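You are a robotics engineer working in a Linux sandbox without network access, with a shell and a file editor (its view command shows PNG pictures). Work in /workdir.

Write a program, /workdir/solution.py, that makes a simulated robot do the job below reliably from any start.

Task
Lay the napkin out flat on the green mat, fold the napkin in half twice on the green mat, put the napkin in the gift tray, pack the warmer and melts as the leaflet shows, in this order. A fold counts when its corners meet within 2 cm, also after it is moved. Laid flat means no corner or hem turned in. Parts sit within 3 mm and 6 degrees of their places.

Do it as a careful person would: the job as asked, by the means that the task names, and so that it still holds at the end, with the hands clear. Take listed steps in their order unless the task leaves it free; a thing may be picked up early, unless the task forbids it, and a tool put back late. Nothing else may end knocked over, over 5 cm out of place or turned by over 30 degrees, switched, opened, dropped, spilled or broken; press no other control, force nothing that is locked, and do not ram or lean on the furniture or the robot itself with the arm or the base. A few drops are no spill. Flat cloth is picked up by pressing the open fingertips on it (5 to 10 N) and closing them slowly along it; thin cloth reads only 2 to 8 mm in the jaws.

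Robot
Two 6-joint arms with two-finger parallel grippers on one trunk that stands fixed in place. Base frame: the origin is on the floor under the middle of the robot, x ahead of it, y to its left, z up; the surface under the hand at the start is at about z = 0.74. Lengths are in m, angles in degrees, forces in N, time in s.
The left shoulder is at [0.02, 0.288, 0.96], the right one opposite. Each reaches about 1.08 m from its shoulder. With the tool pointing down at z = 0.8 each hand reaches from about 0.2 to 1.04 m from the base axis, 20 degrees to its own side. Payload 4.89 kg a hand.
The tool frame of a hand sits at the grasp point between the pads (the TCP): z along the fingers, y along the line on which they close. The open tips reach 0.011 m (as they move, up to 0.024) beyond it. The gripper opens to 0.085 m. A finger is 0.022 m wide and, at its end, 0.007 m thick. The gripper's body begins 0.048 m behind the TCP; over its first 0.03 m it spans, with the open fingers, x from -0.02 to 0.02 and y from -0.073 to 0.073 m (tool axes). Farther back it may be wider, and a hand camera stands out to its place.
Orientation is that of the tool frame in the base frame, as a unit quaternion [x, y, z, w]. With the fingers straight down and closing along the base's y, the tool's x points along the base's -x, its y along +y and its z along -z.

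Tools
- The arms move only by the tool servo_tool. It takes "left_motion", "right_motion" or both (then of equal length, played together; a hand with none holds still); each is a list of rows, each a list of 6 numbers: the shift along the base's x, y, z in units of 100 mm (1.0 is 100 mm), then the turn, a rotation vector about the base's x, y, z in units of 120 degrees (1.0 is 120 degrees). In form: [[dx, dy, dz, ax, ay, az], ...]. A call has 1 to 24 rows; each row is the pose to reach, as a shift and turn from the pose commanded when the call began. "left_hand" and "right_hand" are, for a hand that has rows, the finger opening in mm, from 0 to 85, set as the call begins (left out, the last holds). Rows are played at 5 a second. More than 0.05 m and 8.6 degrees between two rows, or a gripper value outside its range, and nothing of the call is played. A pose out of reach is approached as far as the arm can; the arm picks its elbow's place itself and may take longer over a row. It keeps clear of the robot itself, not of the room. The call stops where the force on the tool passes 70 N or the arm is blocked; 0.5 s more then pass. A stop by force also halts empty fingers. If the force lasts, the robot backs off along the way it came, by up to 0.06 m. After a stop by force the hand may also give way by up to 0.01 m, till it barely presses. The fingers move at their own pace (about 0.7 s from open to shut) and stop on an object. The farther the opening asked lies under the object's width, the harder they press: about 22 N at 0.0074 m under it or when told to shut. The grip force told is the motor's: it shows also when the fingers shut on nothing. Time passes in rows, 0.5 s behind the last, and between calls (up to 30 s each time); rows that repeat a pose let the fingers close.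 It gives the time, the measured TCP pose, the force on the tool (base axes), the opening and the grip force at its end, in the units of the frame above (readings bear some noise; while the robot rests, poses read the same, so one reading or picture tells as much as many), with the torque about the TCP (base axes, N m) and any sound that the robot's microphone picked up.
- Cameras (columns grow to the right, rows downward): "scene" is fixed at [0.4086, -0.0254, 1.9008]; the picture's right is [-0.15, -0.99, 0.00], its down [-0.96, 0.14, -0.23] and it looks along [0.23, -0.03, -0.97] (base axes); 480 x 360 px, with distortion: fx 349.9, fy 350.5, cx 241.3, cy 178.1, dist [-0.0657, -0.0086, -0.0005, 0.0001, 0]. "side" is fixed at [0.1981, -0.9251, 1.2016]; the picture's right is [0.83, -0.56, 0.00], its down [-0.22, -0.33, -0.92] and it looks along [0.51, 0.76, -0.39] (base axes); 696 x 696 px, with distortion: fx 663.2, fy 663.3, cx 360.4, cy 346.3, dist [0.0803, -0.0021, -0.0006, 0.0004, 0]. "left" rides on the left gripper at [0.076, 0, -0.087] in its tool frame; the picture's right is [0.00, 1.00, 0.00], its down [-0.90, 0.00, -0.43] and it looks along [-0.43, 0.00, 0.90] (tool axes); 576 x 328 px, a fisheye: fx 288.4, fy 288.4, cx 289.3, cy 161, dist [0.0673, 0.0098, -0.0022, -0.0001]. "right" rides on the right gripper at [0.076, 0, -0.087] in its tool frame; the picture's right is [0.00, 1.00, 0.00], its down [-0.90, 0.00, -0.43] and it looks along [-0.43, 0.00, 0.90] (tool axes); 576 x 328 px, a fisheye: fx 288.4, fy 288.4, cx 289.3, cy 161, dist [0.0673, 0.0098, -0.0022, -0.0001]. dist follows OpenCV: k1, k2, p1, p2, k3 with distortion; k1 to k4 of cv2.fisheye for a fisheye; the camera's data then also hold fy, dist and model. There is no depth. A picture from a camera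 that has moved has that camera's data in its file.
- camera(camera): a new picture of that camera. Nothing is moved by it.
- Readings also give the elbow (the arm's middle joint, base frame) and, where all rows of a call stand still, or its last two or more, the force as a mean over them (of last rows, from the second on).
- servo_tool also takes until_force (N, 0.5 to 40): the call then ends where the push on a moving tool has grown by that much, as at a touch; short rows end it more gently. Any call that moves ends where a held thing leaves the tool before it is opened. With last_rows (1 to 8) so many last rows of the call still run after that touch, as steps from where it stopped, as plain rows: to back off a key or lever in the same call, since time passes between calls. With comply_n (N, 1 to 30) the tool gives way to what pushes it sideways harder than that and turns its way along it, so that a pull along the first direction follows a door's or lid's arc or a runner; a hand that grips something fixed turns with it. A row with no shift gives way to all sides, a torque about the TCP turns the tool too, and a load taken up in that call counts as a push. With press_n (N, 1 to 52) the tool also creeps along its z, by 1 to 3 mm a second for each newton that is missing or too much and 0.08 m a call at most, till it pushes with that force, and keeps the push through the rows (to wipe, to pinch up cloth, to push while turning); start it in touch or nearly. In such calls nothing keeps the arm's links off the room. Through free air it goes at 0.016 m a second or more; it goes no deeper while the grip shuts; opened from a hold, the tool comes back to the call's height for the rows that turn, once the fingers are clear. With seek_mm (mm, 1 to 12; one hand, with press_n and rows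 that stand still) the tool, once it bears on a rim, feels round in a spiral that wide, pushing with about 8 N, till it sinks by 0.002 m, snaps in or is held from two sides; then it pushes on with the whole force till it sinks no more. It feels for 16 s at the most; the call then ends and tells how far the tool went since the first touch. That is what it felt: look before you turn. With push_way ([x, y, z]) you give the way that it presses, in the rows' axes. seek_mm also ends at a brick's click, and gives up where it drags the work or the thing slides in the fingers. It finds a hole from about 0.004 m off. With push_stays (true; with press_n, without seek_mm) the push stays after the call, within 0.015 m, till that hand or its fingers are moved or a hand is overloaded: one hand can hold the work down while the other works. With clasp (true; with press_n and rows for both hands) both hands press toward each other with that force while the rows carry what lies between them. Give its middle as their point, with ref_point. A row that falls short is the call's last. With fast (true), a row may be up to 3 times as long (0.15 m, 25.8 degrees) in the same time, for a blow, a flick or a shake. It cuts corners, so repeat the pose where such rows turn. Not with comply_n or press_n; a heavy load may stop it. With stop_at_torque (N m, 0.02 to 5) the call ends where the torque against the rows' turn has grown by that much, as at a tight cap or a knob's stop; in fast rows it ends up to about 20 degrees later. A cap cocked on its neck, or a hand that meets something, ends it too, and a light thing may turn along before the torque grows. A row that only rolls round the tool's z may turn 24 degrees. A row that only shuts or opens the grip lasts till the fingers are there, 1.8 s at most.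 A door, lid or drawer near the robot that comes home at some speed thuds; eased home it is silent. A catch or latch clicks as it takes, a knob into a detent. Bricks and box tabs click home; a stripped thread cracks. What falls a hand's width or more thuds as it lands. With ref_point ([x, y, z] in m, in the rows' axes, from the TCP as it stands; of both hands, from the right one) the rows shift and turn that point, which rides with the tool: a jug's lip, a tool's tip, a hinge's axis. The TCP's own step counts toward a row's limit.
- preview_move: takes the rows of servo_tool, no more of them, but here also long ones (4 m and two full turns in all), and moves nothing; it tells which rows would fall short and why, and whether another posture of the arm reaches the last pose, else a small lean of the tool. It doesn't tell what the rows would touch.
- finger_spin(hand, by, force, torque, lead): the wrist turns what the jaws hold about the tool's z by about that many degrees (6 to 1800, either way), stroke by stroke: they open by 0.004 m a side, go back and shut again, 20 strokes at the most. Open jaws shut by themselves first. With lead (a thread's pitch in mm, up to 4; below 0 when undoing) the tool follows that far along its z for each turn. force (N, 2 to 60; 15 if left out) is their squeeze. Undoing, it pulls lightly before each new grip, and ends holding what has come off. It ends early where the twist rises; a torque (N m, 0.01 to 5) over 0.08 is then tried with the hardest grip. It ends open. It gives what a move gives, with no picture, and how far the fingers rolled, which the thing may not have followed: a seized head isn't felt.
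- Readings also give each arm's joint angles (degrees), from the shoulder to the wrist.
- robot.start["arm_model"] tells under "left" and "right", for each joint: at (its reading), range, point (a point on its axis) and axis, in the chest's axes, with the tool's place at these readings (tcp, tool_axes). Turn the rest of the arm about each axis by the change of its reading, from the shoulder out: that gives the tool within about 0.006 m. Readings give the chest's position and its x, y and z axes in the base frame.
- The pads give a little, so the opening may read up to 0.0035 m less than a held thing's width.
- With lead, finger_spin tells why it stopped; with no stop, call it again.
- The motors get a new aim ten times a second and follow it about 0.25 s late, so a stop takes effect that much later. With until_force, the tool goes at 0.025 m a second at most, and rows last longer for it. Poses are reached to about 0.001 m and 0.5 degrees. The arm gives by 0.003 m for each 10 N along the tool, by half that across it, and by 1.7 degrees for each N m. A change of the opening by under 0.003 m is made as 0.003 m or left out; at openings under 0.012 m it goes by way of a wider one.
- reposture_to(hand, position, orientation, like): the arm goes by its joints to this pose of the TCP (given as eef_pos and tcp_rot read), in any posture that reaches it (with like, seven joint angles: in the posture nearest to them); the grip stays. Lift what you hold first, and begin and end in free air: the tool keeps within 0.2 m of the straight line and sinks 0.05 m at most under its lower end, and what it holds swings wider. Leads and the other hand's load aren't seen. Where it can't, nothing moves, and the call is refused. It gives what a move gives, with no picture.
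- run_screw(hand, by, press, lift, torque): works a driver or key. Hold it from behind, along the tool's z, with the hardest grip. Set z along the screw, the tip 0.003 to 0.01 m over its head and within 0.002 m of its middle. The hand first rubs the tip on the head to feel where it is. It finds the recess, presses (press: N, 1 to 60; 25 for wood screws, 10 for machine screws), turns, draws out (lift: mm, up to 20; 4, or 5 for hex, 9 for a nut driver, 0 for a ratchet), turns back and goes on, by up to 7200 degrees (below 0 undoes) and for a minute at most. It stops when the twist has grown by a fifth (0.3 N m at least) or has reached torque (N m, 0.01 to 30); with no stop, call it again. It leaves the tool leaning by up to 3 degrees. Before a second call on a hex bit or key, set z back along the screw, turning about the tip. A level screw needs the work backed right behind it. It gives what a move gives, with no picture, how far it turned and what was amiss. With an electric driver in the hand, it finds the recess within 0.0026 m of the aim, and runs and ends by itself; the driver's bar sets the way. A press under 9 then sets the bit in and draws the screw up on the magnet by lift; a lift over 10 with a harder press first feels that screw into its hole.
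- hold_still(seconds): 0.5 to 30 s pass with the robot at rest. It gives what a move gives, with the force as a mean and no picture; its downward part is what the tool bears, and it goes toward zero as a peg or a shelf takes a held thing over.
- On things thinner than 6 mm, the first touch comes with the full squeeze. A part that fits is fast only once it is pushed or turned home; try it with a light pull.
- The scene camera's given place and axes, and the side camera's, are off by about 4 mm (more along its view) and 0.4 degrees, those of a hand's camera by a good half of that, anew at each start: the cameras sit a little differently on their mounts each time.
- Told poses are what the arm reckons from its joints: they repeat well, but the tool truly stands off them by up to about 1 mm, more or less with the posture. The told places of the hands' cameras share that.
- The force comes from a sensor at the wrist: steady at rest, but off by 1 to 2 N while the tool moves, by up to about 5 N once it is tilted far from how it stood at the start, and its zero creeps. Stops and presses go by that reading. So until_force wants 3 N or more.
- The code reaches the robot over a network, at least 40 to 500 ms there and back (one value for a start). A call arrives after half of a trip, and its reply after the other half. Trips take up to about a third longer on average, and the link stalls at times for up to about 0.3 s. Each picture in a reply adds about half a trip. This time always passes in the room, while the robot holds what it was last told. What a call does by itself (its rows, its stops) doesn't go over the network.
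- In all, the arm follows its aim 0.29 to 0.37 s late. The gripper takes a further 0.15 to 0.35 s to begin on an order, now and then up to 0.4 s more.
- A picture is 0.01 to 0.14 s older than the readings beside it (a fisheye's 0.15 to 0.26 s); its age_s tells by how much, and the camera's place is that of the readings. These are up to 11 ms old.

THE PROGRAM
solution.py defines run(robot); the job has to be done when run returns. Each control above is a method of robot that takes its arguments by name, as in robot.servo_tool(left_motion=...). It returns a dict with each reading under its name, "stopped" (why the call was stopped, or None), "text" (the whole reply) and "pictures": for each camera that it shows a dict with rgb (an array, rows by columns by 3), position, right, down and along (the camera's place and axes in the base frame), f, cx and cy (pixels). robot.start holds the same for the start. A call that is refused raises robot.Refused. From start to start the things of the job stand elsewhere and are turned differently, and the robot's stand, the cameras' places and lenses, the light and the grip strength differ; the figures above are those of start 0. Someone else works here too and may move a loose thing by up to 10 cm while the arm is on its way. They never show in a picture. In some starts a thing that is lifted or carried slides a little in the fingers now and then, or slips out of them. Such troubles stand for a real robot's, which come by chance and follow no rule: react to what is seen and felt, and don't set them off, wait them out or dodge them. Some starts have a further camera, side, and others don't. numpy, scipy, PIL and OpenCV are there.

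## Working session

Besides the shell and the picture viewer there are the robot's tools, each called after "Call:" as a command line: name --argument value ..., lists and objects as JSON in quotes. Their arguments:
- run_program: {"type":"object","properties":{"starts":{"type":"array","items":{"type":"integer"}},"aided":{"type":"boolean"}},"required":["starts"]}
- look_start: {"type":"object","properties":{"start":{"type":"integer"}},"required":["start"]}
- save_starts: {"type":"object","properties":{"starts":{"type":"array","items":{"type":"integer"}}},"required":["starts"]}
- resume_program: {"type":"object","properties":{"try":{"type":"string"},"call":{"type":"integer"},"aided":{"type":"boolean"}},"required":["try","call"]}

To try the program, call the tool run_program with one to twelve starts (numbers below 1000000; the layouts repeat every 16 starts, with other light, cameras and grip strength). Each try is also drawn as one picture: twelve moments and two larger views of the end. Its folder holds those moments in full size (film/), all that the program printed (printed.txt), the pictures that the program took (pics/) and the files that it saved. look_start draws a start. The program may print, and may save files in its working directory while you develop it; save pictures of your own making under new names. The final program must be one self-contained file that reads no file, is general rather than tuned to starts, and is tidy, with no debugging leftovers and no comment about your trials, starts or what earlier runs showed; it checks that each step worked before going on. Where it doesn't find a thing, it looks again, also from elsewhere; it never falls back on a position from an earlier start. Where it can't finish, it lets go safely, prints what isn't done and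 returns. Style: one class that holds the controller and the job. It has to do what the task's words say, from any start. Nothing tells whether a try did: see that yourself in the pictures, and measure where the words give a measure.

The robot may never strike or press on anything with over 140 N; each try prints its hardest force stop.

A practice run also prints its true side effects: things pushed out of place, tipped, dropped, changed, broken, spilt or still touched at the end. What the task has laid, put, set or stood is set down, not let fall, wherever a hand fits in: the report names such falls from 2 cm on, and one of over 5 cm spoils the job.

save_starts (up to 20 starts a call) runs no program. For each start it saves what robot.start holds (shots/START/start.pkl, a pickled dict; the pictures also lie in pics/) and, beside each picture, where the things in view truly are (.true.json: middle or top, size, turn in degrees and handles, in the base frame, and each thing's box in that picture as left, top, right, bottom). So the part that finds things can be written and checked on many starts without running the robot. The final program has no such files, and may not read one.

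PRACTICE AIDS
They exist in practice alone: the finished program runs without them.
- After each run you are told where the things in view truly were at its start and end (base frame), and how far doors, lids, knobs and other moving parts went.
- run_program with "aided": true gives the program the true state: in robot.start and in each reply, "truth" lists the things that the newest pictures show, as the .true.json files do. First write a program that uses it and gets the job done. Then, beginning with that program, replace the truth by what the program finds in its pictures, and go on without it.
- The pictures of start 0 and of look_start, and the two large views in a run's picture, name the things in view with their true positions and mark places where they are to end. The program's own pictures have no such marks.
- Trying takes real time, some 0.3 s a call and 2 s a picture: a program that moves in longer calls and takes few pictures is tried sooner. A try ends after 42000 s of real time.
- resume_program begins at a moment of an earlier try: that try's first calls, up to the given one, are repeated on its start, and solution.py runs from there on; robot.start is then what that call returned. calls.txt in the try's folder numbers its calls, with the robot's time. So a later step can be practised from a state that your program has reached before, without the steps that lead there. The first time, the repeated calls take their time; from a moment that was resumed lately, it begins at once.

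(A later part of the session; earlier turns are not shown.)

```bash
cd /workdir; cat src/b_motion.py src/e_parts_vision.py
```

```text
class GiftPacker:
    """The controller and the job.

    A pose is [x, y, z, yaw, lean x, lean y]. Yaw is the heading of the hand: its camera trails
    and its jaws close across it. Lean is the level way in which the fingers point, in degrees.
    """

    def __init__(self, robot):
        self.robot = robot
        self.now = robot.start
        self.mat = None
        self.twist = {}
        self.camera_error = np.zeros(6)
        self.tray = None
        self.loose = {}
        self.packed = []

    # ------------------------------------------------------------------ motion

    @staticmethod
    def attitude(pose):
        lean = Rotation.from_rotvec([pose[5], -pose[4], 0.0], degrees=True)
        return lean * Rotation.from_euler("yz", [180.0, pose[3]], degrees=True)

    @staticmethod
    def facing(hand, xy):
        """The heading of the arm's plane when the hand is over xy."""
        out = xy - ARM_AXIS[hand]
        offset = np.degrees(np.arcsin(min(0.134 / norm(out), 1.0)))
        return heading(out) + (offset if hand == "left" else -offset)

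    def pose(self, hand):
        place, turn = np.array(self.now[hand + "_eef_pos"]), Rotation.from_quat(self.now[hand + "_tcp_rot"])
        along = turn.apply([0.0, 0.0, 1.0])
        lean = along[:2] / max(norm(along[:2]), 1e-9) * np.degrees(np.arccos(np.clip(-along[2], -1, 1)))
        upright = Rotation.from_rotvec([-lean[1], lean[0], 0.0], degrees=True) * turn
        facing = self.facing(hand, place[:2])
        return np.array([*place, facing + wrap(heading(upright.apply([-1.0, 0.0, 0.0])) - facing), *lean])

    def width(self, hand):
        return self.now[hand + "_width"]

    def reaches(self, hand, pose):
        along = self.attitude(pose).apply([0.0, 0.0, 1.0])
        wrist = np.asarray(pose[:3]) - 0.242 * along
        out = wrist[:2] - ARM_AXIS[hand]
        pitch = np.arctan2(along[:2] @ out / norm(out), -along[2])
        radius = np.sqrt(max(out @ out - 0.134 ** 2, 0.0))
        return np.hypot(radius - 0.1 * np.cos(pitch), wrist[2] - 0.1 * np.sin(pitch) - SHOULDER_Z) < 0.802

    def placed(self, xy, z, yaw, lean, ahead=0.0):
        """The pose that puts the point `ahead` of the TCP at xy and z."""
        pose = np.array([*xy, z, yaw, *lean])
        pose[:3] -= self.attitude(pose).apply([0.0, 0.0, ahead])
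        return pose

    def aim(self, hand, xy, z, yaw=0.0, lean=(0.0, 0.0), ahead=0.0):
        """Like placed, but where the arm would fall short the hand leans outward as needed."""
        facing, out = self.facing(hand, xy), unit(heading(xy - ARM_AXIS[hand]))
        yaw = np.clip(yaw, facing - WRIST_TURN, facing + WRIST_TURN)
        for more in range(0, 62, 2):
            pose = self.placed(xy, z, yaw, np.asarray(lean) + more * out, ahead)
            if self.reaches(hand, pose):
                break
        return pose

    def raised(self, hand, z):
        pose = self.pose(hand)
        return self.aim(hand, pose[:2], max(z, pose[2]), pose[3], pose[4:])

    def call(self, name, **arguments):
        self.now = getattr(self.robot, name)(**arguments)
        return self.now["stopped"]

    def go(self, paths, speed=0.24, grip=None, **options):
        """Take the hands through lists of poses together. Returns why the move stopped, or None."""
        paths = {hand: [self.pose(hand), *np.atleast_2d(path)] for hand, path in paths.items()}
        count = max(len(path) for path in paths.values())
        paths = {hand: np.array(path + path[-1:] * (count - len(path))) for hand, path in paths.items()}
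        spans = np.full(count - 1, 1e-3)
        for path in paths.values():
            turns = Rotation.concatenate([self.attitude(pose) for pose in path])
            steps = np.diff(path, axis=0)
            angles = np.maximum(np.degrees((turns[1:] * turns[:-1].inv()).magnitude()), norm(steps[:, 3:]))
            spans = np.maximum(spans, np.maximum(norm(steps[:, :3]) / speed, angles / 40.0))
        knots = np.concatenate([[0.0], np.cumsum(spans)])
        pace = np.ones(int(np.ceil(knots[-1] / 0.2)) + (knots[-1] > 0.3))
        pace[[0, -1]] = 0.5
        times = np.cumsum(pace) / pace.sum() * knots[-1]
        poses = {hand: np.array([np.interp(times, knots, column) for column in path.T]).T
                 for hand, path in paths.items()}
        origin = {hand: path[0] for hand, path in paths.items()}
        for part in np.array_split(np.arange(len(times)), -(-len(times) // 24)):
            arguments = dict(options)
            for hand in paths:
                back = self.attitude(origin[hand]).inv()
                arguments[hand + "_motion"] = [
                    [*((pose[:3] - origin[hand][:3]) * 10).tolist(),
                     *((self.attitude(pose) * back).as_rotvec(degrees=True) / 120).tolist()]
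                    for pose in poses[hand][part]]
                if grip and hand in grip:
                    arguments[hand + "_hand"] = float(grip[hand])
                origin[hand] = poses[hand][part[-1]]
            if self.call("servo_tool", **arguments):
                return self.now["stopped"]
        return None

    def stay(self, hands, rows=1, grip=None, **options):
        """Rows that stand still: to open, shut or press."""
        for hand in hands:
            options[hand + "_motion"] = [[0.0] * 6] * rows
            if grip is not None:
                options[hand + "_hand"] = float(grip)
        return self.call("servo_tool", **options)

    def look(self, camera):
        return self.unmasked(camera, self.robot.camera(camera=camera)["pictures"][camera])

    def unmasked(self, camera, pic):
        """The picture with "free" added: the pixels that the camera's own fingers do not cover."""
        free = np.full(pic["rgb"].shape[:2], 255, np.uint8)
        if camera in HANDS:
            pose, half = self.pose(camera), self.width(camera) / 2
            tip = 0.027 - 0.014 * (half / 0.0425) ** 3
            for side in (-1, 1):
                for x, ys, zs in ((0.013, (-0.003, 0.011), (-0.03, tip)), (0.018, (0.0, 0.018), (-0.04, tip - 0.022)),
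                                  (0.022, (-0.006, 0.034), (-0.06, tip - 0.036))):
                    box = [(sx * x, side * (half + y), z) for sx in (-1, 1) for y in ys for z in zs]
                    pixels = project(pic, pose[:3] + self.attitude(pose).apply(box))
                    cv2.fillConvexPoly(free, cv2.convexHull(pixels.astype(np.int32)), 0)
        lab = cv2.cvtColor(np.asarray(pic["rgb"], np.float32) / 255, cv2.COLOR_RGB2Lab) * np.float32([0.7, 1, 1])
        pic = dict(pic, free=free, lab=cv2.GaussianBlur(lab, (0, 0), 0.7))
        return nudged(pic, self.camera_error) if camera == "right" else pic

    # ------------------------------------------------------------------ seeing the tray and the parts

    def on_tray(self, x, y):
        return self.tray[:2] + Rotation.from_rotvec(self.tray[3:6]).apply([x, y, 0.0])[:2]

    def spot_tray(self, pic):
        """The state of the tray: the oblong that is warmer in colour than all around it."""
        cell = 0.002
        xy = grid(self.mat + (-0.06, -0.42), 0.36, 0.4, cell)
        rgb, seen = top_view(pic, xy, RIM)
        red, yellow = tints(cv2.GaussianBlur(rgb, (0, 0), 0.7))
        warmth = np.where(seen, np.clip(red + yellow, 0.0, 0.6) * (red > -0.05), 0.25).astype(np.float32)
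        local, best = grid((0, 0), 0.21, 0.21, cell), (0.08, None)
        for yaw in np.arange(-24, 25, 1.5):
            beyond = (np.abs(local @ np.column_stack([unit(yaw), unit(yaw + 90)])) - TRAY / 2).max(-1)
            inside, outside = (beyond > -0.012) & (beyond < 0), (beyond > 0) & (beyond < 0.012)
            score = cv2.filter2D(warmth, -1, np.float32(inside / inside.sum() - outside / outside.sum()))
            if score.max() > best[0]:
                best = (score.max(), state_at([*xy.reshape(-1, 2)[np.argmax(score)], 0.0], [0, 0, np.radians(yaw)]))
        if best[1] is None:
            return None
        shape = sockets(name for name in PARTS if name not in self.packed)
        state, share = shape.fit([pic], shape.snap([pic], best[1], 0.024), [0.01, 0.01, 0, 0, 0, 0.03])
        return state if share > 0.5 else None

    @staticmethod
    def spot(name, pic, centre, half, z=None):
        """Where a picture shows a blob like the part, on the level of its middle. None if nowhere."""
        part, cell = PARTS[name], 0.0015
        radius, z = part.radius, BOARD + part.half if z is None else z
        xy = grid(centre, half[0] + 2 * radius, half[1] + 2 * radius, cell)
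        rgb, seen = top_view(pic, xy, z)
        alike = np.float32(likeness(part, cv2.GaussianBlur(rgb, (0, 0), 0.7)) * seen)
        alike = cv2.morphologyEx(alike, cv2.MORPH_CLOSE, disc(0.8 * radius / cell))
        out = norm(grid((0, 0), 2 * radius, 2 * radius, cell)) / radius
        inside, around = out < 1.05, (out > 1.3) & (out < 1.9)
        score = cv2.filter2D(alike, -1, np.float32(inside / inside.sum() - 1.3 * around / around.sum()))
        score[(np.abs(xy - centre) > half).any(-1)] = 0.0
        if score.max() < 0.22:
            return None
        peak = xy.reshape(-1, 2)[np.argmax(score)]
        return np.append(xy[(score > 0.9 * score.max()) & (norm(xy - peak) < radius)].mean(0), z)

    def stance(self, name, pics, near):
        """How a part stands or lies, from pictures of two places. None if they do not bear it out."""
        part = PARTS[name]
        spots = [self.spot(name, pic, near[:2], (0.06, 0.06), near[2]) for pic in pics]
        if any(spot is None for spot in spots):
            return None
        rays = [(spot - pic["position"]) / norm(spot - pic["position"]) for spot, pic in zip(spots, pics)]
        across = [np.eye(3) - np.outer(ray, ray) for ray in rays]
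        middle = np.linalg.solve(sum(across), sum(plane @ spot for plane, spot in zip(across, spots)))
        shape, spread = body(part), [0.01, 0.01, 0.01, 0.3, 0.3]
        half, fits = part.half, []
        for z in (BOARD + half, middle[2], middle[2] - half):
            fits.append(shape.fit(pics, shape.snap(pics, state_at([*middle[:2], z]), 0.01), spread))
        state, share = max(fits, key=lambda fit: fit[1])
        if share < 0.6 or tilt_of(state) > 6 or abs(state[2] - half - BOARD) > 0.003:
            turns = [np.radians(tilt) * np.append(unit(way), 0.0) for tilt in (40, 90) for way in range(0, 360, 45)]
            fits += [shape.fit(pics, state_at(middle, turn), spread, (6, 4, 2.5, 1.5)) for turn in turns]
            state, share = max(fits, key=lambda fit: fit[1] + 0.04 * (tilt_of(fit[0]) < 8))
        self.fits = fits
        return state if share > 0.35 else None
```

```bash
cd /workdir; cat src/f_pack.py src/z_dev.py src/run17.py
```

```text
    # ------------------------------------------------------------------ packing the parts

    def move(self, *poses, speed=0.24, opening=None, **options):
        grip = None if opening is None else {"right": 1000 * opening}
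        return self.go({"right": list(poses)}, speed, grip, **options)

    def watch(self):
        """A picture from the right hand, once it has come to rest."""
        self.stay(["right"])
        return self.look("right")

    def view(self, xy, z, yaw):
        now, path = self.pose("right"), [self.aim("right", xy, z, yaw)]
        if norm(now[:2] - xy) > 0.03:
            path = [self.raised("right", 0.89), self.aim("right", xy, max(z, 0.89), yaw)] + path
        elif now[2] < z - 0.02:
            path = [self.raised("right", z - 0.02)] + path
        self.move(*path, opening=0.085 if now[2] > z - 0.03 else None)
        return self.watch()

    def overviews(self):
        for x, y, z, yaw in ((-0.16, -0.54, 1.1, 0), (-0.02, -0.6, 1.03, 50), (-0.02, -0.38, 1.03, -50)):
            yield self.view(self.on_mat(x, y), z, yaw)

    def find_tray(self):
        for pic in self.overviews():
            tray = self.spot_tray(pic)
            if tray is not None:
                self.tray = tray
                self.spot_loose(pic, self.on_tray(0.0, -0.25), (0.2, 0.17))
                return True
        return False

    def spot_loose(self, pic, centre, half):
        spots = {name: self.spot(name, pic, centre, half) for name in PARTS if name not in self.packed}
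        self.loose.update({name: spot for name, spot in spots.items() if spot is not None})
        return spots

    def calibrate(self):
        """Look at the sockets from several sides, which tells both their place and how the camera sits."""
        self.camera_error = np.zeros(6)
        pics = [self.view(self.on_tray(x, y), z, yaw)
                for x, y, z, yaw in ((0.1, -0.02, 0.87, -85), (0.085, 0.0, 0.85, 0), (0.08, 0.0, 0.95, 0), (0.1, 0.0, 0.87, 85))]
        shape = sockets(list(PARTS)[1:])
        state, share = shape.fit(pics, shape.snap(pics, self.tray, 0.012),
                                 [0.01, 0.01, 0, 0, 0, 0.05, 0.003, 0.003, 0.003, 0.005, 0.005, 0.005], (6, 4, 2.5, 1.5))
        self.w("calib", np.round(state * 1000, 1).tolist(), share)
        if share > 0.55:
            self.tray, self.camera_error = state_at(state[:3], state[3:6]), state[6:]
        return share > 0.55

    def leads(self, name):
        """Places at which a part may be: where it was last, then what views from above show."""
        if name in self.loose:
            yield self.loose[name]
        for half in ((0.2, 0.17), (0.26, 0.42)):
            for pic in self.overviews():
                near = self.spot_loose(pic, self.on_tray(0.0, -0.25), half)[name]
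                if near is not None:
                    yield near

    def find(self, name):
        """The state of a loose part, and posts for the other parts round it. None if it is not seen."""
        part = PARTS[name]
        for near in self.leads(name):
            by_stack = self.packed and norm(near[:2] - self.seat_of("warmer")[:2]) < 0.11
            pics = [self.view(near[:2], max(near[2] + part.half + 0.085, 0.89 * bool(by_stack)), yaw) for yaw in (-40, 40)]
            state = self.stance(name, pics, near)
            self.report(name, "stance", state, sorted([(round(q, 2), round(tilt_of(s)), round(heading(axis_of(s)))) for s, q in self.fits])[::-1][:5])
            if state is not None:
                self.loose[name] = state[:3]
                spots = list(self.loose.items())
                spots += [(other, self.spot(other, pic, state[:2], (0.11, 0.11))) for pic in pics for other in self.loose]
                return state, [(*spot[:2], PARTS[other].radius, spot[2] + PARTS[other].half) for other, spot in spots
                               if other != name and spot is not None and norm(spot[:2] - state[:2]) > 0.025]
        return None, []

    def seat_of(self, name):
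        part = PARTS[name]
        return np.append(self.on_tray(*part.seat[:2]), part.seat[2] + part.half)

    def posts(self, loose):
        """What a hand must keep off, as upright posts (x, y, radius, top): the rim, the napkin, the leaflet, parts."""
        (x, y), steps = TRAY / 2 - 0.0035, np.linspace(-1, 1, 60)
        posts = [(*self.on_tray(*point), 0.0035, RIM) for s in steps
                 for point in ((x, s * y), (-x, s * y), (0.048, s * y), (s * x, y), (s * x, -y))]
        posts += [(*self.on_tray(0.235 + back, 0.35 * s - 0.1), 0.03, TABLE + 2.7 * back + 0.03)
                  for s in steps for back in (0.0, 0.02, 0.045, 0.09)]
        posts += [(*self.seat_of(name)[:2], PARTS[name].radius, self.seat_of(name)[2] + PARTS[name].half)
                  for name in self.packed]
        return np.array(posts + loose)

    def clearance(self, pose, opening, posts, load=()):
        points = pose[:3] + self.attitude(pose).apply(np.concatenate([*hand_boxes(opening), *load]))
        beside = norm(points[:, None, :2] - posts[:, :2]) - posts[:, 2]
        return np.maximum(beside, points[:, None, 2] - posts[:, 3]).min()

    def roomiest(self, poses, opening, posts):
        """The pose that leaves the most room, and of equal ones the least turned."""
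        return max(poses, key=lambda pose: min(self.clearance(pose, opening, posts), 0.01) - 2e-5 * abs(pose[3])
                   - (not self.reaches("right", pose + 0.1 * UP)))

    def gripping(self, part, middle, yaw, lean=(0.0, 0.0), depth=None):
        """The pose in which the fingertips reach `depth` past a part's middle."""
        depth = part.half - part.hold if depth is None else depth
        return self.placed(middle[:2], middle[2], yaw, lean, finger_reach(2 * part.radius) - depth)

    def grips(self, part):
        return -0.005 < self.width("right") - 2 * part.radius < 0.003 and self.now["right_grasp_force"] > 5

    def take(self, name, state, pose):
        """Shut the jaws on a part, after a last look from close by. Tells whether they hold it."""
        part = PARTS[name]
        above = 2 * part.half - part.hold + 0.012 + 0.012 * (tilt_of(state) > 10)
        self.move(pose + max(self.pose("right")[2] - pose[2], above) * UP, pose + above * UP, opening=2 * part.radius + 0.014)
        again, share = body(part).fit([self.watch()], state, [0.003, 0.003], (6, 4, 2.5, 1.5))
        self.report(name, "last", again, round(share, 2))
        pose = pose + np.pad(again[:2] - state[:2], (0, 4))
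        if share < 0.4 or self.move(pose + (above - 0.006) * UP, pose, speed=0.025, until_force=8):
            return False
        self.stay(["right"], grip=2000 * part.radius - 8)
        return self.grips(part)

    def release(self, part, wider=0.0045):
        self.stay(["right"], grip=max(2000 * part.radius + 1000 * wider, 1000 * self.width("right")))
        self.move(self.pose("right") + 0.035 * UP, speed=0.08)

    def ferry(self, name, goal, posts):
        """Carry a part to over a pose, as low as the things on the way allow. Tells whether it is still held."""
        part, start = PARTS[name], self.pose("right")
        path, load = np.linspace(start, goal, 16), [circle(part.radius, finger_reach(2 * part.radius) + part.hold)]
        for z in np.arange(start[2] + 0.02, 1.0, 0.01):
            path[:, 2] = np.maximum(path[:, 2], z)
            if min(self.clearance(pose, 2 * part.radius, posts, load) for pose in path) > 0.012:
                break
        stopped = self.move(*path, speed=0.15)
        self.loose[name] = np.append(self.pose("right")[:2], BOARD + part.half)
        return not stopped and self.grips(part)

    def set_down(self, name, goal, posts):
        if self.ferry(name, goal, posts):
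            self.move(goal + 0.012 * UP, speed=0.1)
            self.move(goal - 0.006 * UP, speed=0.01, until_force=4)

    def stand_up(self, name, state, loose):
        """Take a part that lies or leans, turn it up and set it down on a free spot of the board."""
        part, posts = PARTS[name], self.posts(loose)
        tilt, way = min(tilt_of(state), 90.0), heading(axis_of(state))
        low, high = min(tilt / 2, 20.0), min(tilt - min(tilt / 2, 20.0), 46.0)
        plans = {wrap(way): (high, low), wrap(way + 180): (low, high)}
        pose = self.roomiest([self.gripping(part, state, yaw, -first * unit(way), 0.007) for yaw, (first, _) in plans.items()],
                             2 * part.radius + 0.014, posts)
        spots = [self.on_tray(x, y) for x in np.arange(-0.1, 0.07, 0.04) for y in np.arange(-0.3, -0.17, 0.04)]
        goals = [self.gripping(part, [*xy, BOARD + part.half + 0.005], pose[3], plans[pose[3]][1] * unit(way), 0.007) for xy in spots]
        if self.take(name, state, pose):
            self.set_down(name, max(goals, key=lambda goal: min(self.clearance(goal, 0.085, posts), 0.015)
                                    + min((norm(posts[:, :2] - goal[:2]) - posts[:, 2]).min(), 0.07)), posts)
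        self.release(part, 0.014)

    def sight(self, name, pic, held):
        """Where a picture shows the socket or the part that the held part goes into. None if not near its place."""
        part, xy = PARTS[name], self.seat_of(name)[:2]
        cv2.fillConvexPoly(pic["free"], cv2.convexHull(Shape.pixels(pic, 1.08 * body(part).solid, held).astype(np.int32)), 0)
        if part.mouth[1] == BLOCK:
            shape, guess = Shape([], [circle(*part.mouth)]), state_at([*xy, 0.0])
        else:
            shape, guess = body(PARTS[self.packed[-1]]), state_at(self.seat_of(self.packed[-1]))
        state, share = shape.fit([pic], guess, [0.003, 0.003], (6, 4, 2.5, 1.5))
        self.w("mouth", np.round((state[:2] - xy) * 1000, 1), round(share, 2))
        if share < 0.5 or norm(state[:2] - xy) > 0.005:
            return None
        if part.mouth[1] == BLOCK:
            self.tray[:2] += state[:2] - xy
        return state[:2]

    def insert(self, name, state, loose):
        """Take a part to its seat and lower it by touch. Tells whether it was let go there."""
        part, posts, seat = PARTS[name], self.posts(loose), self.seat_of(name)
        sunk, rest = part.mouth[1] - part.seat[2], BOARD + part.half
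        level = np.append(state[:2], rest if abs(state[2] - rest) < 0.004 else state[2])
        origin = self.roomiest([self.gripping(part, level, yaw) for yaw in range(-100, 101, 10)], 2 * part.radius + 0.014, posts)
        pose = self.roomiest([self.gripping(part, seat, yaw) for yaw in range(-100, 101, 5)], 2 * part.radius + 0.005, posts)
        ahead = np.array([*(0.7 * part.radius * unit(pose[3])), 0.032 + sunk, 0, 0, 0])
        if not (self.take(name, state, origin) and self.ferry(name, pose + ahead, posts)):
            return False
        pic, now = self.watch(), self.pose("right")
        nominal = state_at(now[:3] + seat - pose[:3])
        held, share = body(part).fit([pic], nominal, [0.002, 0.002, 0.004, 0.1, 0.1], (6, 4, 2.5, 1.5))
        self.report(name, "held", held, np.round(self.attitude(now).inv().apply(held[:3] - nominal[:3]) * 1000, 1), round(share, 2))
        self.report(name, "nominal", nominal, round(body(part).fit([pic], nominal, [0.0005, 0.0005, 0.0005], (2, 1.5))[1], 2))
        target = self.sight(name, pic, held)
        if target is None:
            self.set_down(name, origin, posts)
            self.release(part)
            self.find_tray()
            return False
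        pose[:2] = target
        if self.move(np.array([*target, *now[2:]]), pose + (min(sunk, 0.007) + 0.006) * UP, speed=0.1):
            return False
        self.move(pose - 0.003 * UP, speed=0.008, until_force=5)
        self.w("short", round((self.pose("right")[2] - pose[2]) * 1000, 1))
        if self.grips(part) and name != "red melt" and self.pose("right")[2] - pose[2] > 0.003:
            self.stay(["right"], press_n=8, seek_mm=4)
            self.w("short", round((self.pose("right")[2] - pose[2]) * 1000, 1))
        return self.grips(part)

    def seated(self, name):
        """Look at a part in its seat from two sides. Returns its state, or None, and whether it sits well."""
        part, seat = PARTS[name], self.seat_of(name)
        pics = [self.view(seat[:2], max(seat[2] + part.half + 0.07, 0.875 * ("dish" in self.packed)), yaw) for yaw in (-20, 60)]
        shape = body(part, (part.mouth[1] - part.seat[2]) * (part.mouth[1] == BLOCK))
        state, share = shape.fit(pics, shape.snap(pics, state_at(seat), 0.006), [0.005, 0.005, 0.005, 0.15, 0.15])
        self.report(name, "check", state, np.round((state[:3] - seat) * 1000, 1), round(share, 2))
        if share < 0.45 or self.spot(name, pics[0], seat[:2], (0.015, 0.015), seat[2]) is None and part.hue not in (None, 183):
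            return None, False
        return state, norm(state[:2] - seat[:2]) < 0.0026 and state[2] - seat[2] < 0.0033 and tilt_of(state) < 6

    def press_home(self, name, state):
        """Press on a part's top with both fingertips."""
        part = PARTS[name]
        opening, top = 2 * part.radius - 0.014, self.seat_of(name)[2] + part.half
        pose = self.roomiest([self.placed(state[:2], top, yaw, (0, 0), finger_reach(opening)) for yaw in range(-100, 101, 10)],
                             opening, self.posts([]))
        self.move(pose + 0.04 * UP, pose + 0.012 * UP, opening=opening)
        self.move(pose - 0.003 * UP, speed=0.008, until_force=6)
        self.move(pose + 0.04 * UP, speed=0.1)

    def pack(self, name):
        part, state, loose = PARTS[name], None, []
        for _ in range(8):
            if state is None:
                state, loose = self.find(name)
            if state is None:
                return False
            if tilt_of(state) > 9:
                self.stand_up(name, state, loose)
                state = None
                continue
            placed, state = self.insert(name, state, loose), None
            self.release(part)
            if placed:
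                state, sits = self.seated(name)
                if state is not None and not sits and name != "red melt":
                    self.press_home(name, state)
                    state, sits = self.seated(name)
                if sits:
                    self.packed.append(name)
                    del self.loose[name]
                    return True
        return False



import time, json, os
class Dev(GiftPacker):
    def __init__(self, robot):
        super().__init__(robot); self.t0=time.time(); self.k=0; self.truth=robot.start.get('truth'); self.logf=open('log.txt','w'); self.released=None; self.npic=0
    def w(self,*a): print(f"[{time.time()-self.t0:.0f}s c{self.now['clock']}]",*a,file=self.logf,flush=True)
    def call(self,name,**a):
        r=super().call(name,**a); n=self.now
        self.w('  ',name,{k:(len(v) if k.endswith('motion') else v) for k,v in a.items()},'STOP '+str(r) if r else '',*[f"|{h[0]} {np.round(self.pose(h),4).tolist()[:3]}{np.round(self.pose(h)[3:]).tolist()} F{n[h+'_ft_force']} w{n[h+'_width']} g{n[h+'_grasp_force']}" for h in HANDS if h+'_motion' in a])
        known=('clock','left','right','chest')
        for line in n['text'].split('\n'):
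            if not line.startswith(known): self.w('      TEXT',line[:300])
        return r
    def look(self,camera):
        r=self.robot.camera(camera=camera); self.truth=r.get('truth') or self.truth; self.npic+=1
        self.w('   look',camera,self.npic); self.pic=self.unmasked(camera,r['pictures'][camera])
        with open('truth.txt','a') as f: print(json.dumps({'cam':camera,'n':self.npic,'pos':list(self.pic['position']),'truth':r.get('truth'),'mat':None if self.mat is None else list(self.mat),**{h:[list(self.pose(h)),self.width(h)] for h in HANDS}}),file=f)
        return self.pic
    def shots(self,hands=HANDS):
        for h in hands: self.look(h)
    def true(self,name):
        for t in self.truth or []:
            if t['name']==name and 'top' not in t: return t
    def note(self,text,cloth=None,marks=(),side=False):
        if side:
            try: self.look('side')
            except Exception: pass
        n=self.true('napkin'); self.k+=1
        self.w(f'N{self.k}',text,'' if cloth is None else f"area {cloth['area']:.4f}",'' if not n else f"TRUE open {n['lies_open']} top {n['top_z']} "+str(np.round((np.array(n['own_corners'])-[*self.mat,TABLE])*1000).astype(int).tolist()))
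        if cloth is not None:
            im=cloth['rgb'].astype(np.uint8).copy(); o=cloth['xy'][0,0]
            px=lambda p:(int((p[1]-o[1])/CELL),int((p[0]-o[0])/CELL))
            for p in marks: cv2.circle(im,px(p),7,(0,0,255),2)
            if n:
                for p in n['own_corners']: cv2.circle(im,px(p),3,(0,255,255),-1)
            im=np.ascontiguousarray(im[::-1,::-1][50:,40:]); cv2.putText(im,text[:30],(3,50),0,0.7,(255,255,255),2)
            cv2.imwrite(f'n{self.k:02d}.png',im[...,::-1])
TN={'tealight':'beeswax tealight','warmer':'melt warmer','dish':'warmer dish',**{k+' melt':k+' wax melt' for k in ('red','pink','orange','purple','green')}}
def _report(self,name,what,state,*more):
    t=self.true(TN[name])
    self.w('P',name,what,None if state is None else f"{np.round(state[:3]*1000,1).tolist()} tilt {tilt_of(state):.0f}",*more,'' if not t else f"TRUE {t['centre']} {t['tilt']}"+('' if state is None else f" err {np.round((state[:3]-t['centre'])*1000,1).tolist()}"))
Dev.report=_report; Dev.OFF={}

def run(robot):
    c=Dev(robot); c.fits=[]
    c.mat=c.find_mat([c.unmasked(k,p) for k,p in robot.start['pictures'].items() if k in ('scene','left')])
    c.go({'left':c.park('left')})
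    if not (c.find_tray() and c.calibrate()): print('no tray'); return
    for n in PARTS:
        if not c.pack(n): print(n,'failed'); break
    c.view(c.on_tray(0.08,0),0.93,0)
```

```bash
cd /workdir; for s in 1 7 21; do echo == $s; grep -E ' P |mouth|short|calib|STOP' runs/029_start$s/log.txt | cut -c1-230 | head -48; done
```

```text
== 1
[63s c20.6] calib [731.4, -206.7, 0.0, 0.0, 0.0, -13.4, -1.4, 2.3, 1.2, 4.4, 1.6, -6.4] 0.9056411677244719
[92s c30.3] P tealight stance [638.3, -377.6, 761.1] tilt 2 [(np.float64(0.76), 2, -156), (np.float64(0.76), 2, -163), (np.float64(0.75), 2, -103)] TRUE [0.638, -0.377, 0.764] 0 err [0.3, -0.6, -2.9]
[104s c34.1] P tealight last [638.4, -377.7, 761.1] tilt 2 0.72 TRUE [0.638, -0.377, 0.764] 0 err [0.4, -0.7, -2.9]
[137s c42.6] P tealight held [850.2, -154.0, 811.9] tilt 3 [-0.4 -0.8  0.3] 0.88 TRUE [0.85, -0.153, 0.815] 0 err [0.2, -1.0, -3.1]
[137s c42.6] P tealight nominal [849.8, -153.2, 812.1] tilt 0 0.73 TRUE [0.85, -0.153, 0.815] 0 err [-0.2, -0.2, -2.9]
[137s c42.6] mouth [-0.8  0.5] 0.93
[156s c47.5]    servo_tool {'until_force': 5, 'right_motion': 11} STOP stopped in row 11 (right hand): the force on the tool changed by as much as was asked; the commanded pose now lies on the row's line, as far along as the tool 
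[156s c47.5] short 0.5
[188s c57.8] P tealight check [836.0, -153.5, 767.7] tilt 8 [-0.3 -0.7  1.2] 0.81 TRUE [0.836, -0.153, 0.77] 0 err [0.0, -0.5, -2.3]
[225s c72.2] P tealight check [836.2, -153.5, 767.5] tilt 8 [-0.1 -0.7  1. ] 0.78 TRUE [0.837, -0.153, 0.77] 0 err [-0.8, -0.5, -2.5]
[234s c76.2] P tealight last [836.8, -153.5, 767.5] tilt 8 0.61 TRUE [0.837, -0.153, 0.77] 0 err [-0.2, -0.5, -2.5]
[255s c82.5] P tealight held [849.9, -153.9, 810.2] tilt 3 [-0.3 -0.6  2.2] 0.83 TRUE [0.849, -0.153, 0.814] 1 err [0.9, -0.9, -3.8]
[255s c82.5] P tealight nominal [849.6, -153.2, 812.3] tilt 0 0.68 TRUE [0.849, -0.153, 0.814] 1 err [0.6, -0.2, -1.7]
[255s c82.5] mouth [-0.1 -0.4] 0.94
[272s c87.0]    servo_tool {'until_force': 5, 'right_motion': 11} STOP stopped in row 11 (right hand): the force on the tool changed by as much as was asked; the commanded pose now lies on the row's line, as far along as the tool 
[272s c87.0] short 1.8
[307s c97.3] P tealight check [835.7, -153.4, 767.8] tilt 8 [-0.5 -0.1  1.3] 0.78 TRUE [0.836, -0.153, 0.77] 0 err [-0.3, -0.4, -2.2]
[348s c112.3] P tealight check [835.8, -153.5, 767.7] tilt 8 [-0.4 -0.2  1.2] 0.78 TRUE [0.836, -0.153, 0.77] 0 err [-0.2, -0.5, -2.3]
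[361s c116.3] P tealight last [836.0, -153.4, 767.7] tilt 8 0.59 TRUE [0.836, -0.153, 0.77] 0 err [0.0, -0.4, -2.3]
[388s c122.8] P tealight held [849.1, -154.4, 808.5] tilt 2 [-0.1 -0.6  3.1] 0.84 TRUE [0.849, -0.154, 0.813] 1 err [0.1, -0.4, -4.5]
[388s c122.8] P tealight nominal [849.0, -153.8, 811.5] tilt 0 0.75 TRUE [0.849, -0.154, 0.813] 1 err [-0.0, 0.2, -1.5]
[388s c122.8] mouth [-1.  -0.9] 0.9
[404s c127.5]    servo_tool {'until_force': 5, 'right_motion': 12} STOP stopped in row 11 (right hand): the force on the tool changed by as much as was asked; the commanded pose now lies on the row's line, as far along as the tool
[404s c127.5] short 2.4
[437s c137.9] P tealight check [835.2, -154.5, 767.3] tilt 8 [-0.  -0.4  0.8] 0.8 TRUE [0.836, -0.154, 0.77] 0 err [-0.8, -0.5, -2.7]
[482s c152.1] P tealight check [835.2, -154.4, 767.4] tilt 8 [-0.  -0.2  0.9] 0.8 TRUE [0.836, -0.154, 0.77] 0 err [-0.8, -0.4, -2.6]
[495s c156.0] P tealight last [835.7, -154.4, 767.4] tilt 8 0.64 TRUE [0.836, -0.154, 0.77] 0 err [-0.3, -0.4, -2.6]
[522s c162.6] P tealight held [848.7, -155.1, 808.1] tilt 3 [-0.6 -0.9  2.8] 0.89 TRUE [0.848, -0.154, 0.812] 0 err [0.7, -1.1, -3.9]
[522s c162.6] P tealight nominal [848.1, -154.2, 810.9] tilt 0 0.62 TRUE [0.848, -0.154, 0.812] 0 err [0.1, -0.2, -1.1]
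[522s c162.6] mouth [ 0.2 -0.3] 0.88
[539s c167.3]    servo_tool {'until_force': 5, 'right_motion': 12} STOP stopped in row 12 (right hand): the force on the tool changed by as much as was asked; the commanded pose now lies on the row's line, as far along as the tool
[539s c167.3] short 2.1
[562s c177.6] P tealight check [835.4, -155.1, 767.9] tilt 8 [-0.1 -0.6  1.4] 0.79 TRUE [0.836, -0.154, 0.77] 0 err [-0.6, -1.1, -2.1]
[593s c191.7] P tealight check [835.5, -154.9, 767.6] tilt 8 [ 0.  -0.5  1.1] 0.81 TRUE [0.836, -0.154, 0.77] 0 err [-0.5, -0.9, -2.4]
[602s c195.7] P tealight last [835.6, -154.7, 767.6] tilt 8 0.64 TRUE [0.836, -0.154, 0.77] 0 err [-0.4, -0.7, -2.4]
[622s c202.3] P tealight held [849.3, -155.4, 808.7] tilt 3 [-1.  -0.9  2.6] 0.87 TRUE [0.849, -0.155, 0.813] 0 err [0.3, -0.4, -4.3]
[622s c202.3] P tealight nominal [848.4, -154.5, 811.3] tilt 0 0.6 TRUE [0.849, -0.155, 0.813] 0 err [-0.6, 0.5, -1.7]
[622s c202.3] mouth [-0.2 -0.4] 0.93
[635s c206.9]    servo_tool {'until_force': 5, 'right_motion': 12} STOP stopped in row 11 (right hand): the force on the tool changed by as much as was asked; the commanded pose now lies on the row's line, as far along as the tool
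[635s c206.9] short 2.2
[659s c217.2] P tealight check [835.6, -155.3, 767.5] tilt 7 [ 0.3 -0.5  1. ] 0.82 TRUE [0.836, -0.155, 0.77] 0 err [-0.4, -0.3, -2.5]
[671s c223.5]    servo_tool {'until_force': 6, 'right_motion': 11} STOP stopped in row 11 (right hand): the force on the tool changed by as much as was asked; the commanded pose now lies on the row's line, as far along as the tool
[690s c232.4] P tealight check [835.6, -155.5, 767.7] tilt 8 [ 0.3 -0.7  1.2] 0.78 TRUE [0.836, -0.155, 0.77] 0 err [-0.4, -0.5, -2.3]
[698s c236.4] P tealight last [836.1, -155.4, 767.7] tilt 8 0.62 TRUE [0.836, -0.155, 0.77] 0 err [0.1, -0.4, -2.3]
[714s c242.7] P tealight held [848.7, -155.6, 810.2] tilt 3 [-0.4 -1.   2. ] 0.83 TRUE [0.848, -0.155, 0.814] 0 err [0.7, -0.6, -3.8]
[714s c242.7] P tealight nominal [848.3, -154.6, 812.2] tilt 0 0.64 TRUE [0.848, -0.155, 0.814] 0 err [0.3, 0.4, -1.8]
[714s c242.7] mouth [ 0.1 -0.4] 0.89
[725s c247.4]    servo_tool {'until_force': 5, 'right_motion': 12} STOP stopped in row 12 (right hand): the force on the tool changed by as much as was asked; the commanded pose now lies on the row's line, as far along as the tool
== 7
[63s c21.2] calib [632.2, -206.9, 0.0, 0.0, 0.0, 4.8, -0.2, -1.9, 2.7, 5.9, -4.2, 5.5] 0.9419385468409978
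[93s c31.3] P tealight stance [539.9, -362.9, 761.4] tilt 2 [(np.float64(0.77), 2, -129), (np.float64(0.76), 3, -162), (np.float64(0.76), 3, -164)] TRUE [0.539, -0.363, 0.764] 0 err [0.9, 0.1, -2.6]
[110s c36.6] P tealight last [539.9, -363.1, 761.4] tilt 2 0.79 TRUE [0.539, -0.363, 0.764] 0 err [0.9, -0.1, -2.6]
[145s c45.3] P tealight held [750.8, -151.2, 810.8] tilt 2 [-0.7 -0.1  0.9] 0.96 TRUE [0.749, -0.151, 0.815] 1 err [1.8, -0.2, -4.2]
[145s c45.3] P tealight nominal [750.1, -151.1, 811.7] tilt 0 0.83 TRUE [0.749, -0.151, 0.815] 1 err [1.1, -0.1, -3.3]
[145s c45.3] mouth [-0.1  0. ] 0.94
[165s c50.4]    servo_tool {'until_force': 5, 'right_motion': 12} STOP stopped in row 12 (right hand): the force on the tool changed by as much as was asked; the commanded pose now lies on the row's line, as far along as the tool 
[165s c50.4] short 0.2
[193s c60.9] P tealight check [736.9, -151.8, 767.0] tilt 7 [ 0.  -0.2  0.5] 0.72 TRUE [0.736, -0.152, 0.77] 0 err [0.9, 0.2, -3.0]
[205s c67.1]    servo_tool {'until_force': 6, 'right_motion': 11} STOP stopped in row 11 (right hand): the force on the tool changed by as much as was asked; the commanded pose now lies on the row's line, as far along as the tool 
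[228s c75.4] P tealight check [736.5, -151.7, 767.8] tilt 8 [-0.3 -0.2  1.3] 0.76 TRUE [0.736, -0.152, 0.77] 0 err [0.5, 0.3, -2.2]
[238s c79.5] P tealight last [737.3, -151.6, 767.8] tilt 8 0.62 TRUE [0.736, -0.152, 0.77] 0 err [1.3, 0.4, -2.2]
[262s c85.1]    servo_tool {'right_motion': 3} STOP stopped in row 3 (right hand): the held thing left the tool; the commanded pose is now the measured one |r [0.7504, -0.1518, 0.8378][0.0, 0.0, -0.0] F[-0.2, 0.1, -0.3] w0.0262 g0
[292s c95.2] P tealight stance [744.1, -149.9, 773.8] tilt 24 [(np.float64(0.83), 24, -156), (np.float64(0.82), 24, -155), (np.float64(0.82), 24, -155), (np.float64(0.82), 24, -156), (np.float64(0.75), 20, -149)] TRUE [0.743, -0.1
[305s c99.1] P tealight last [743.1, -150.3, 773.8] tilt 24 0.43 TRUE [0.743, -0.15, 0.776] 21 err [0.1, -0.3, -2.2]
[312s c101.8]    servo_tool {'until_force': 8, 'right_motion': 7} STOP stopped in row 7 (right hand): the force on the tool changed by as much as was asked; the commanded pose now lies on the row's line, as far along as the tool g
[346s c112.5] P tealight stance [743.9, -150.1, 773.2] tilt 23 [(np.float64(0.88), 23, -156), (np.float64(0.88), 23, -156), (np.float64(0.88), 23, -157), (np.float64(0.88), 22, -155), (np.float64(0.87), 20, -153)] TRUE [0.742, -0.
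[355s c116.2] P tealight last [743.4, -149.9, 773.2] tilt 23 0.47 TRUE [0.742, -0.15, 0.776] 21 err [1.4, 0.1, -2.8]
[365s c118.9]    servo_tool {'until_force': 8, 'right_motion': 7} STOP stopped in row 7 (right hand): the force on the tool changed by as much as was asked; the commanded pose now lies on the row's line, as far along as the tool g
[400s c129.4] P tealight stance [743.5, -150.2, 773.4] tilt 23 [(np.float64(0.91), 23, -155), (np.float64(0.9), 24, -157), (np.float64(0.9), 24, -158), (np.float64(0.9), 23, -158), (np.float64(0.89), 21, -155)] TRUE [0.742, -0.15,
[413s c133.1] P tealight last [742.6, -150.4, 773.4] tilt 23 0.45 TRUE [0.742, -0.15, 0.775] 20 err [0.6, -0.4, -1.6]
[420s c135.9]    servo_tool {'until_force': 8, 'right_motion': 8} STOP stopped in row 8 (right hand): the force on the tool changed by as much as was asked; the commanded pose now lies on the row's line, as far along as the tool g
[454s c146.6] P tealight stance [743.3, -150.2, 773.3] tilt 22 [(np.float64(0.89), 22, -155), (np.float64(0.89), 21, -156), (np.float64(0.88), 22, -156), (np.float64(0.88), 22, -157), (np.float64(0.88), 19, -153)] TRUE [0.742, -0.
[466s c150.3] P tealight last [742.4, -150.3, 773.3] tilt 22 0.46 TRUE [0.742, -0.15, 0.775] 20 err [0.4, -0.3, -1.7]
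[476s c153.0]    servo_tool {'until_force': 8, 'right_motion': 8} STOP stopped in row 8 (right hand): the force on the tool changed by as much as was asked; the commanded pose now lies on the row's line, as far along as the tool g
[514s c163.5] P tealight stance [742.9, -150.5, 773.2] tilt 22 [(np.float64(0.91), 22, -157), (np.float64(0.91), 22, -157), (np.float64(0.91), 21, -156), (np.float64(0.91), 20, -154), (np.float64(0.9), 22, -157)] TRUE [0.741, -0.1
[524s c167.2] P tealight last [741.9, -150.7, 773.2] tilt 22 0.49 TRUE [0.741, -0.151, 0.775] 19 err [0.9, 0.3, -1.8]
[531s c169.9]    servo_tool {'until_force': 8, 'right_motion': 8} STOP stopped in row 8 (right hand): the force on the tool changed by as much as was asked; the commanded pose now lies on the row's line, as far along as the tool g
[556s c180.5] P tealight stance [742.4, -150.6, 773.0] tilt 21 [(np.float64(0.91), 21, -155), (np.float64(0.91), 21, -156), (np.float64(0.9), 21, -155), (np.float64(0.9), 21, -155), (np.float64(0.89), 20, -154)] TRUE [0.741, -0.15
[564s c184.2] P tealight last [741.7, -150.5, 773.0] tilt 21 0.52 TRUE [0.741, -0.151, 0.775] 18 err [0.7, 0.5, -2.0]
[569s c186.7]    servo_tool {'until_force': 8, 'right_motion': 7} STOP stopped in row 7 (right hand): the force on the tool changed by as much as was asked; the commanded pose now lies on the row's line, as far along as the tool g
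== 21
[67s c22.5] calib [730.9, -107.6, 0.0, 0.0, 0.0, 7.3, 0.2, 2.5, -5.9, -0.4, -2.8, 5.7] 0.9453373381731873
[98s c32.9] P tealight stance [637.8, -277.2, 761.4] tilt 2 [(np.float64(0.75), 2, -122), (np.float64(0.75), 2, -130), (np.float64(0.75), 2, -132)] TRUE [0.638, -0.277, 0.764] 0 err [-0.2, -0.2, -2.6]
[112s c37.0] P tealight last [638.0, -277.3, 761.4] tilt 2 0.74 TRUE [0.638, -0.277, 0.764] 0 err [0.0, -0.3, -2.6]
[138s c44.7]    servo_tool {'right_motion': 13} STOP stopped in row 13 (right hand): the held thing left the tool; the commanded pose is now the measured one |r [0.8488, -0.052, 0.8374][0.0, -0.0, 0.0] F[-0.2, -0.4, 0.3] w0.0265 g
[170s c55.2] P tealight stance [814.0, -87.5, 778.5] tilt 3 [(np.float64(0.61), 11, 90), (np.float64(0.61), 5, -178), (np.float64(0.61), 3, 2), (np.float64(0.61), 2, -22), (np.float64(0.59), 4, -39)] TRUE [0.814, -0.086, 0.784] 0 
[182s c59.8] P tealight last [814.9, -86.2, 778.5] tilt 3 0.73 TRUE [0.814, -0.086, 0.784] 0 err [0.9, -0.2, -5.5]
[201s c67.0] P tealight held [848.5, -51.7, 812.6] tilt 2 [ 0.3 -0.1 -0.1] 0.94 TRUE [0.848, -0.051, 0.817] 1 err [0.5, -0.7, -4.4]
[201s c67.0] P tealight nominal [848.8, -51.6, 812.4] tilt 0 0.8 TRUE [0.848, -0.051, 0.817] 1 err [0.8, -0.6, -4.6]
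[201s c67.0] mouth [ 0.6 -0.3] 0.95
[217s c72.0]    servo_tool {'until_force': 5, 'right_motion': 11} STOP stopped in row 11 (right hand): the force on the tool changed by as much as was asked; the commanded pose now lies on the row's line, as far along as the tool 
[217s c72.0] short 1.3
[251s c83.4] P tealight check [835.2, -52.6, 767.8] tilt 9 [-1.  -0.3  1.3] 0.75 TRUE [0.836, -0.052, 0.77] 0 err [-0.8, -0.6, -2.2]
[270s c89.8]    servo_tool {'until_force': 6, 'right_motion': 11} STOP stopped in row 11 (right hand): the force on the tool changed by as much as was asked; the commanded pose now lies on the row's line, as far along as the tool 
[298s c99.3] P tealight check [835.4, -52.3, 767.6] tilt 8 [-0.8 -0.   1.1] 0.75 TRUE [0.836, -0.052, 0.77] 0 err [-0.6, -0.3, -2.4]
[311s c103.6] P tealight last [836.1, -52.5, 767.6] tilt 8 0.56 TRUE [0.836, -0.052, 0.77] 0 err [0.1, -0.5, -2.4]
[338s c110.6] P tealight held [850.2, -51.6, 808.3] tilt 3 [-0.9  0.2  3.2] 0.91 TRUE [0.849, -0.051, 0.813] 0 err [1.2, -0.6, -4.7]
[338s c110.6] P tealight nominal [849.3, -51.8, 811.5] tilt 0 0.63 TRUE [0.849, -0.051, 0.813] 0 err [0.3, -0.8, -1.5]
[338s c110.6] mouth [-0.2  0.1] 0.91
[357s c115.7]    servo_tool {'until_force': 5, 'right_motion': 12} STOP stopped in row 12 (right hand): the force on the tool changed by as much as was asked; the commanded pose now lies on the row's line, as far along as the tool
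[357s c115.7] short 1.9
[392s c126.5] P tealight check [835.4, -52.5, 767.3] tilt 8 [-0.6 -0.3  0.8] 0.75 TRUE [0.836, -0.052, 0.77] 0 err [-0.6, -0.5, -2.7]
[438s c141.6] P tealight check [835.4, -52.4, 767.3] tilt 8 [-0.6 -0.1  0.8] 0.74 TRUE [0.836, -0.052, 0.77] 0 err [-0.6, -0.4, -2.7]
[451s c145.9] P tealight last [835.9, -52.2, 767.3] tilt 8 0.62 TRUE [0.836, -0.052, 0.77] 0 err [-0.1, -0.2, -2.7]
[480s c152.9] P tealight held [850.3, -52.6, 807.7] tilt 3 [-1.4 -0.1  3.8] 0.93 TRUE [0.849, -0.052, 0.813] 0 err [1.3, -0.6, -5.3]
[480s c152.9] P tealight nominal [848.9, -52.5, 811.5] tilt 0 0.54 TRUE [0.849, -0.052, 0.813] 0 err [-0.1, -0.5, -1.5]
[480s c152.9] mouth [-0.3 -0.2] 0.94
[501s c157.9]    servo_tool {'until_force': 5, 'right_motion': 11} STOP stopped in row 11 (right hand): the force on the tool changed by as much as was asked; the commanded pose now lies on the row's line, as far along as the tool
[501s c157.9] short 2.0
[531s c168.0] P tealight check [835.4, -52.4, 767.1] tilt 8 [-0.2  0.   0.6] 0.74 TRUE [0.836, -0.052, 0.77] 0 err [-0.6, -0.4, -2.9]
[562s c183.0] P tealight check [835.1, -52.3, 767.5] tilt 8 [-0.5  0.1  1. ] 0.74 TRUE [0.836, -0.052, 0.77] 0 err [-0.9, -0.3, -2.5]
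[571s c187.3] P tealight last [836.0, -52.4, 767.5] tilt 8 0.59 TRUE [0.836, -0.052, 0.77] 0 err [-0.0, -0.4, -2.5]
[590s c194.3] P tealight held [851.5, -52.5, 807.0] tilt 3 [-2.2 -0.2  4.2] 0.94 TRUE [0.85, -0.052, 0.812] 0 err [1.5, -0.5, -5.0]
[590s c194.3] P tealight nominal [849.3, -52.3, 811.2] tilt 0 0.46 TRUE [0.85, -0.052, 0.812] 0 err [-0.7, -0.3, -0.8]
[590s c194.3] mouth [0.1 0.1] 0.93
[604s c199.4]    servo_tool {'until_force': 5, 'right_motion': 12} STOP stopped in row 11 (right hand): the force on the tool changed by as much as was asked; the commanded pose now lies on the row's line, as far along as the tool
[604s c199.4] short 2.3
[629s c210.1] P tealight check [836.0, -52.3, 767.2] tilt 7 [0.3 0.  0.7] 0.78 TRUE [0.836, -0.052, 0.77] 0 err [-0.0, -0.3, -2.8]
[642s c216.5]    servo_tool {'until_force': 6, 'right_motion': 11} STOP stopped in row 11 (right hand): the force on the tool changed by as much as was asked; the commanded pose now lies on the row's line, as far along as the tool
[663s c226.0] P tealight check [835.9, -52.4, 767.7] tilt 8 [ 0.1 -0.   1.2] 0.75 TRUE [0.837, -0.052, 0.77] 0 err [-1.1, -0.4, -2.3]
[672s c230.3] P tealight last [836.7, -52.5, 767.7] tilt 8 0.59 TRUE [0.837, -0.052, 0.77] 0 err [-0.3, -0.5, -2.3]
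[689s c236.7] P tealight held [849.9, -53.3, 810.6] tilt 2 [-0.9  0.   2.3] 0.91 TRUE [0.849, -0.053, 0.815] 1 err [0.9, -0.3, -4.4]
[689s c236.7] P tealight nominal [849.0, -53.3, 812.8] tilt 0 0.71 TRUE [0.849, -0.053, 0.815] 1 err [0.0, -0.3, -2.2]
[689s c236.7] mouth [-0.  -0.2] 0.95
[703s c241.9]    servo_tool {'until_force': 5, 'right_motion': 12} STOP stopped in row 12 (right hand): the force on the tool changed by as much as was asked; the commanded pose now lies on the row's line, as far along as the tool
[703s c241.9] short 0.9
[725s c252.5] P tealight check [835.1, -52.2, 767.2] tilt 8 [-0.6  0.3  0.7] 0.74 TRUE [0.836, -0.052, 0.77] 0 err [-0.9, -0.2, -2.8]
[739s c259.0]    servo_tool {'until_force': 6, 'right_motion': 11} STOP stopped in row 11 (right hand): the force on the tool changed by as much as was asked; the commanded pose now lies on the row's line, as far along as the tool
[759s c267.9] P tealight check [835.1, -52.4, 767.7] tilt 9 [-0.6  0.1  1.2] 0.75 TRUE [0.836, -0.052, 0.77] 0 err [-0.9, -0.4, -2.3]
```

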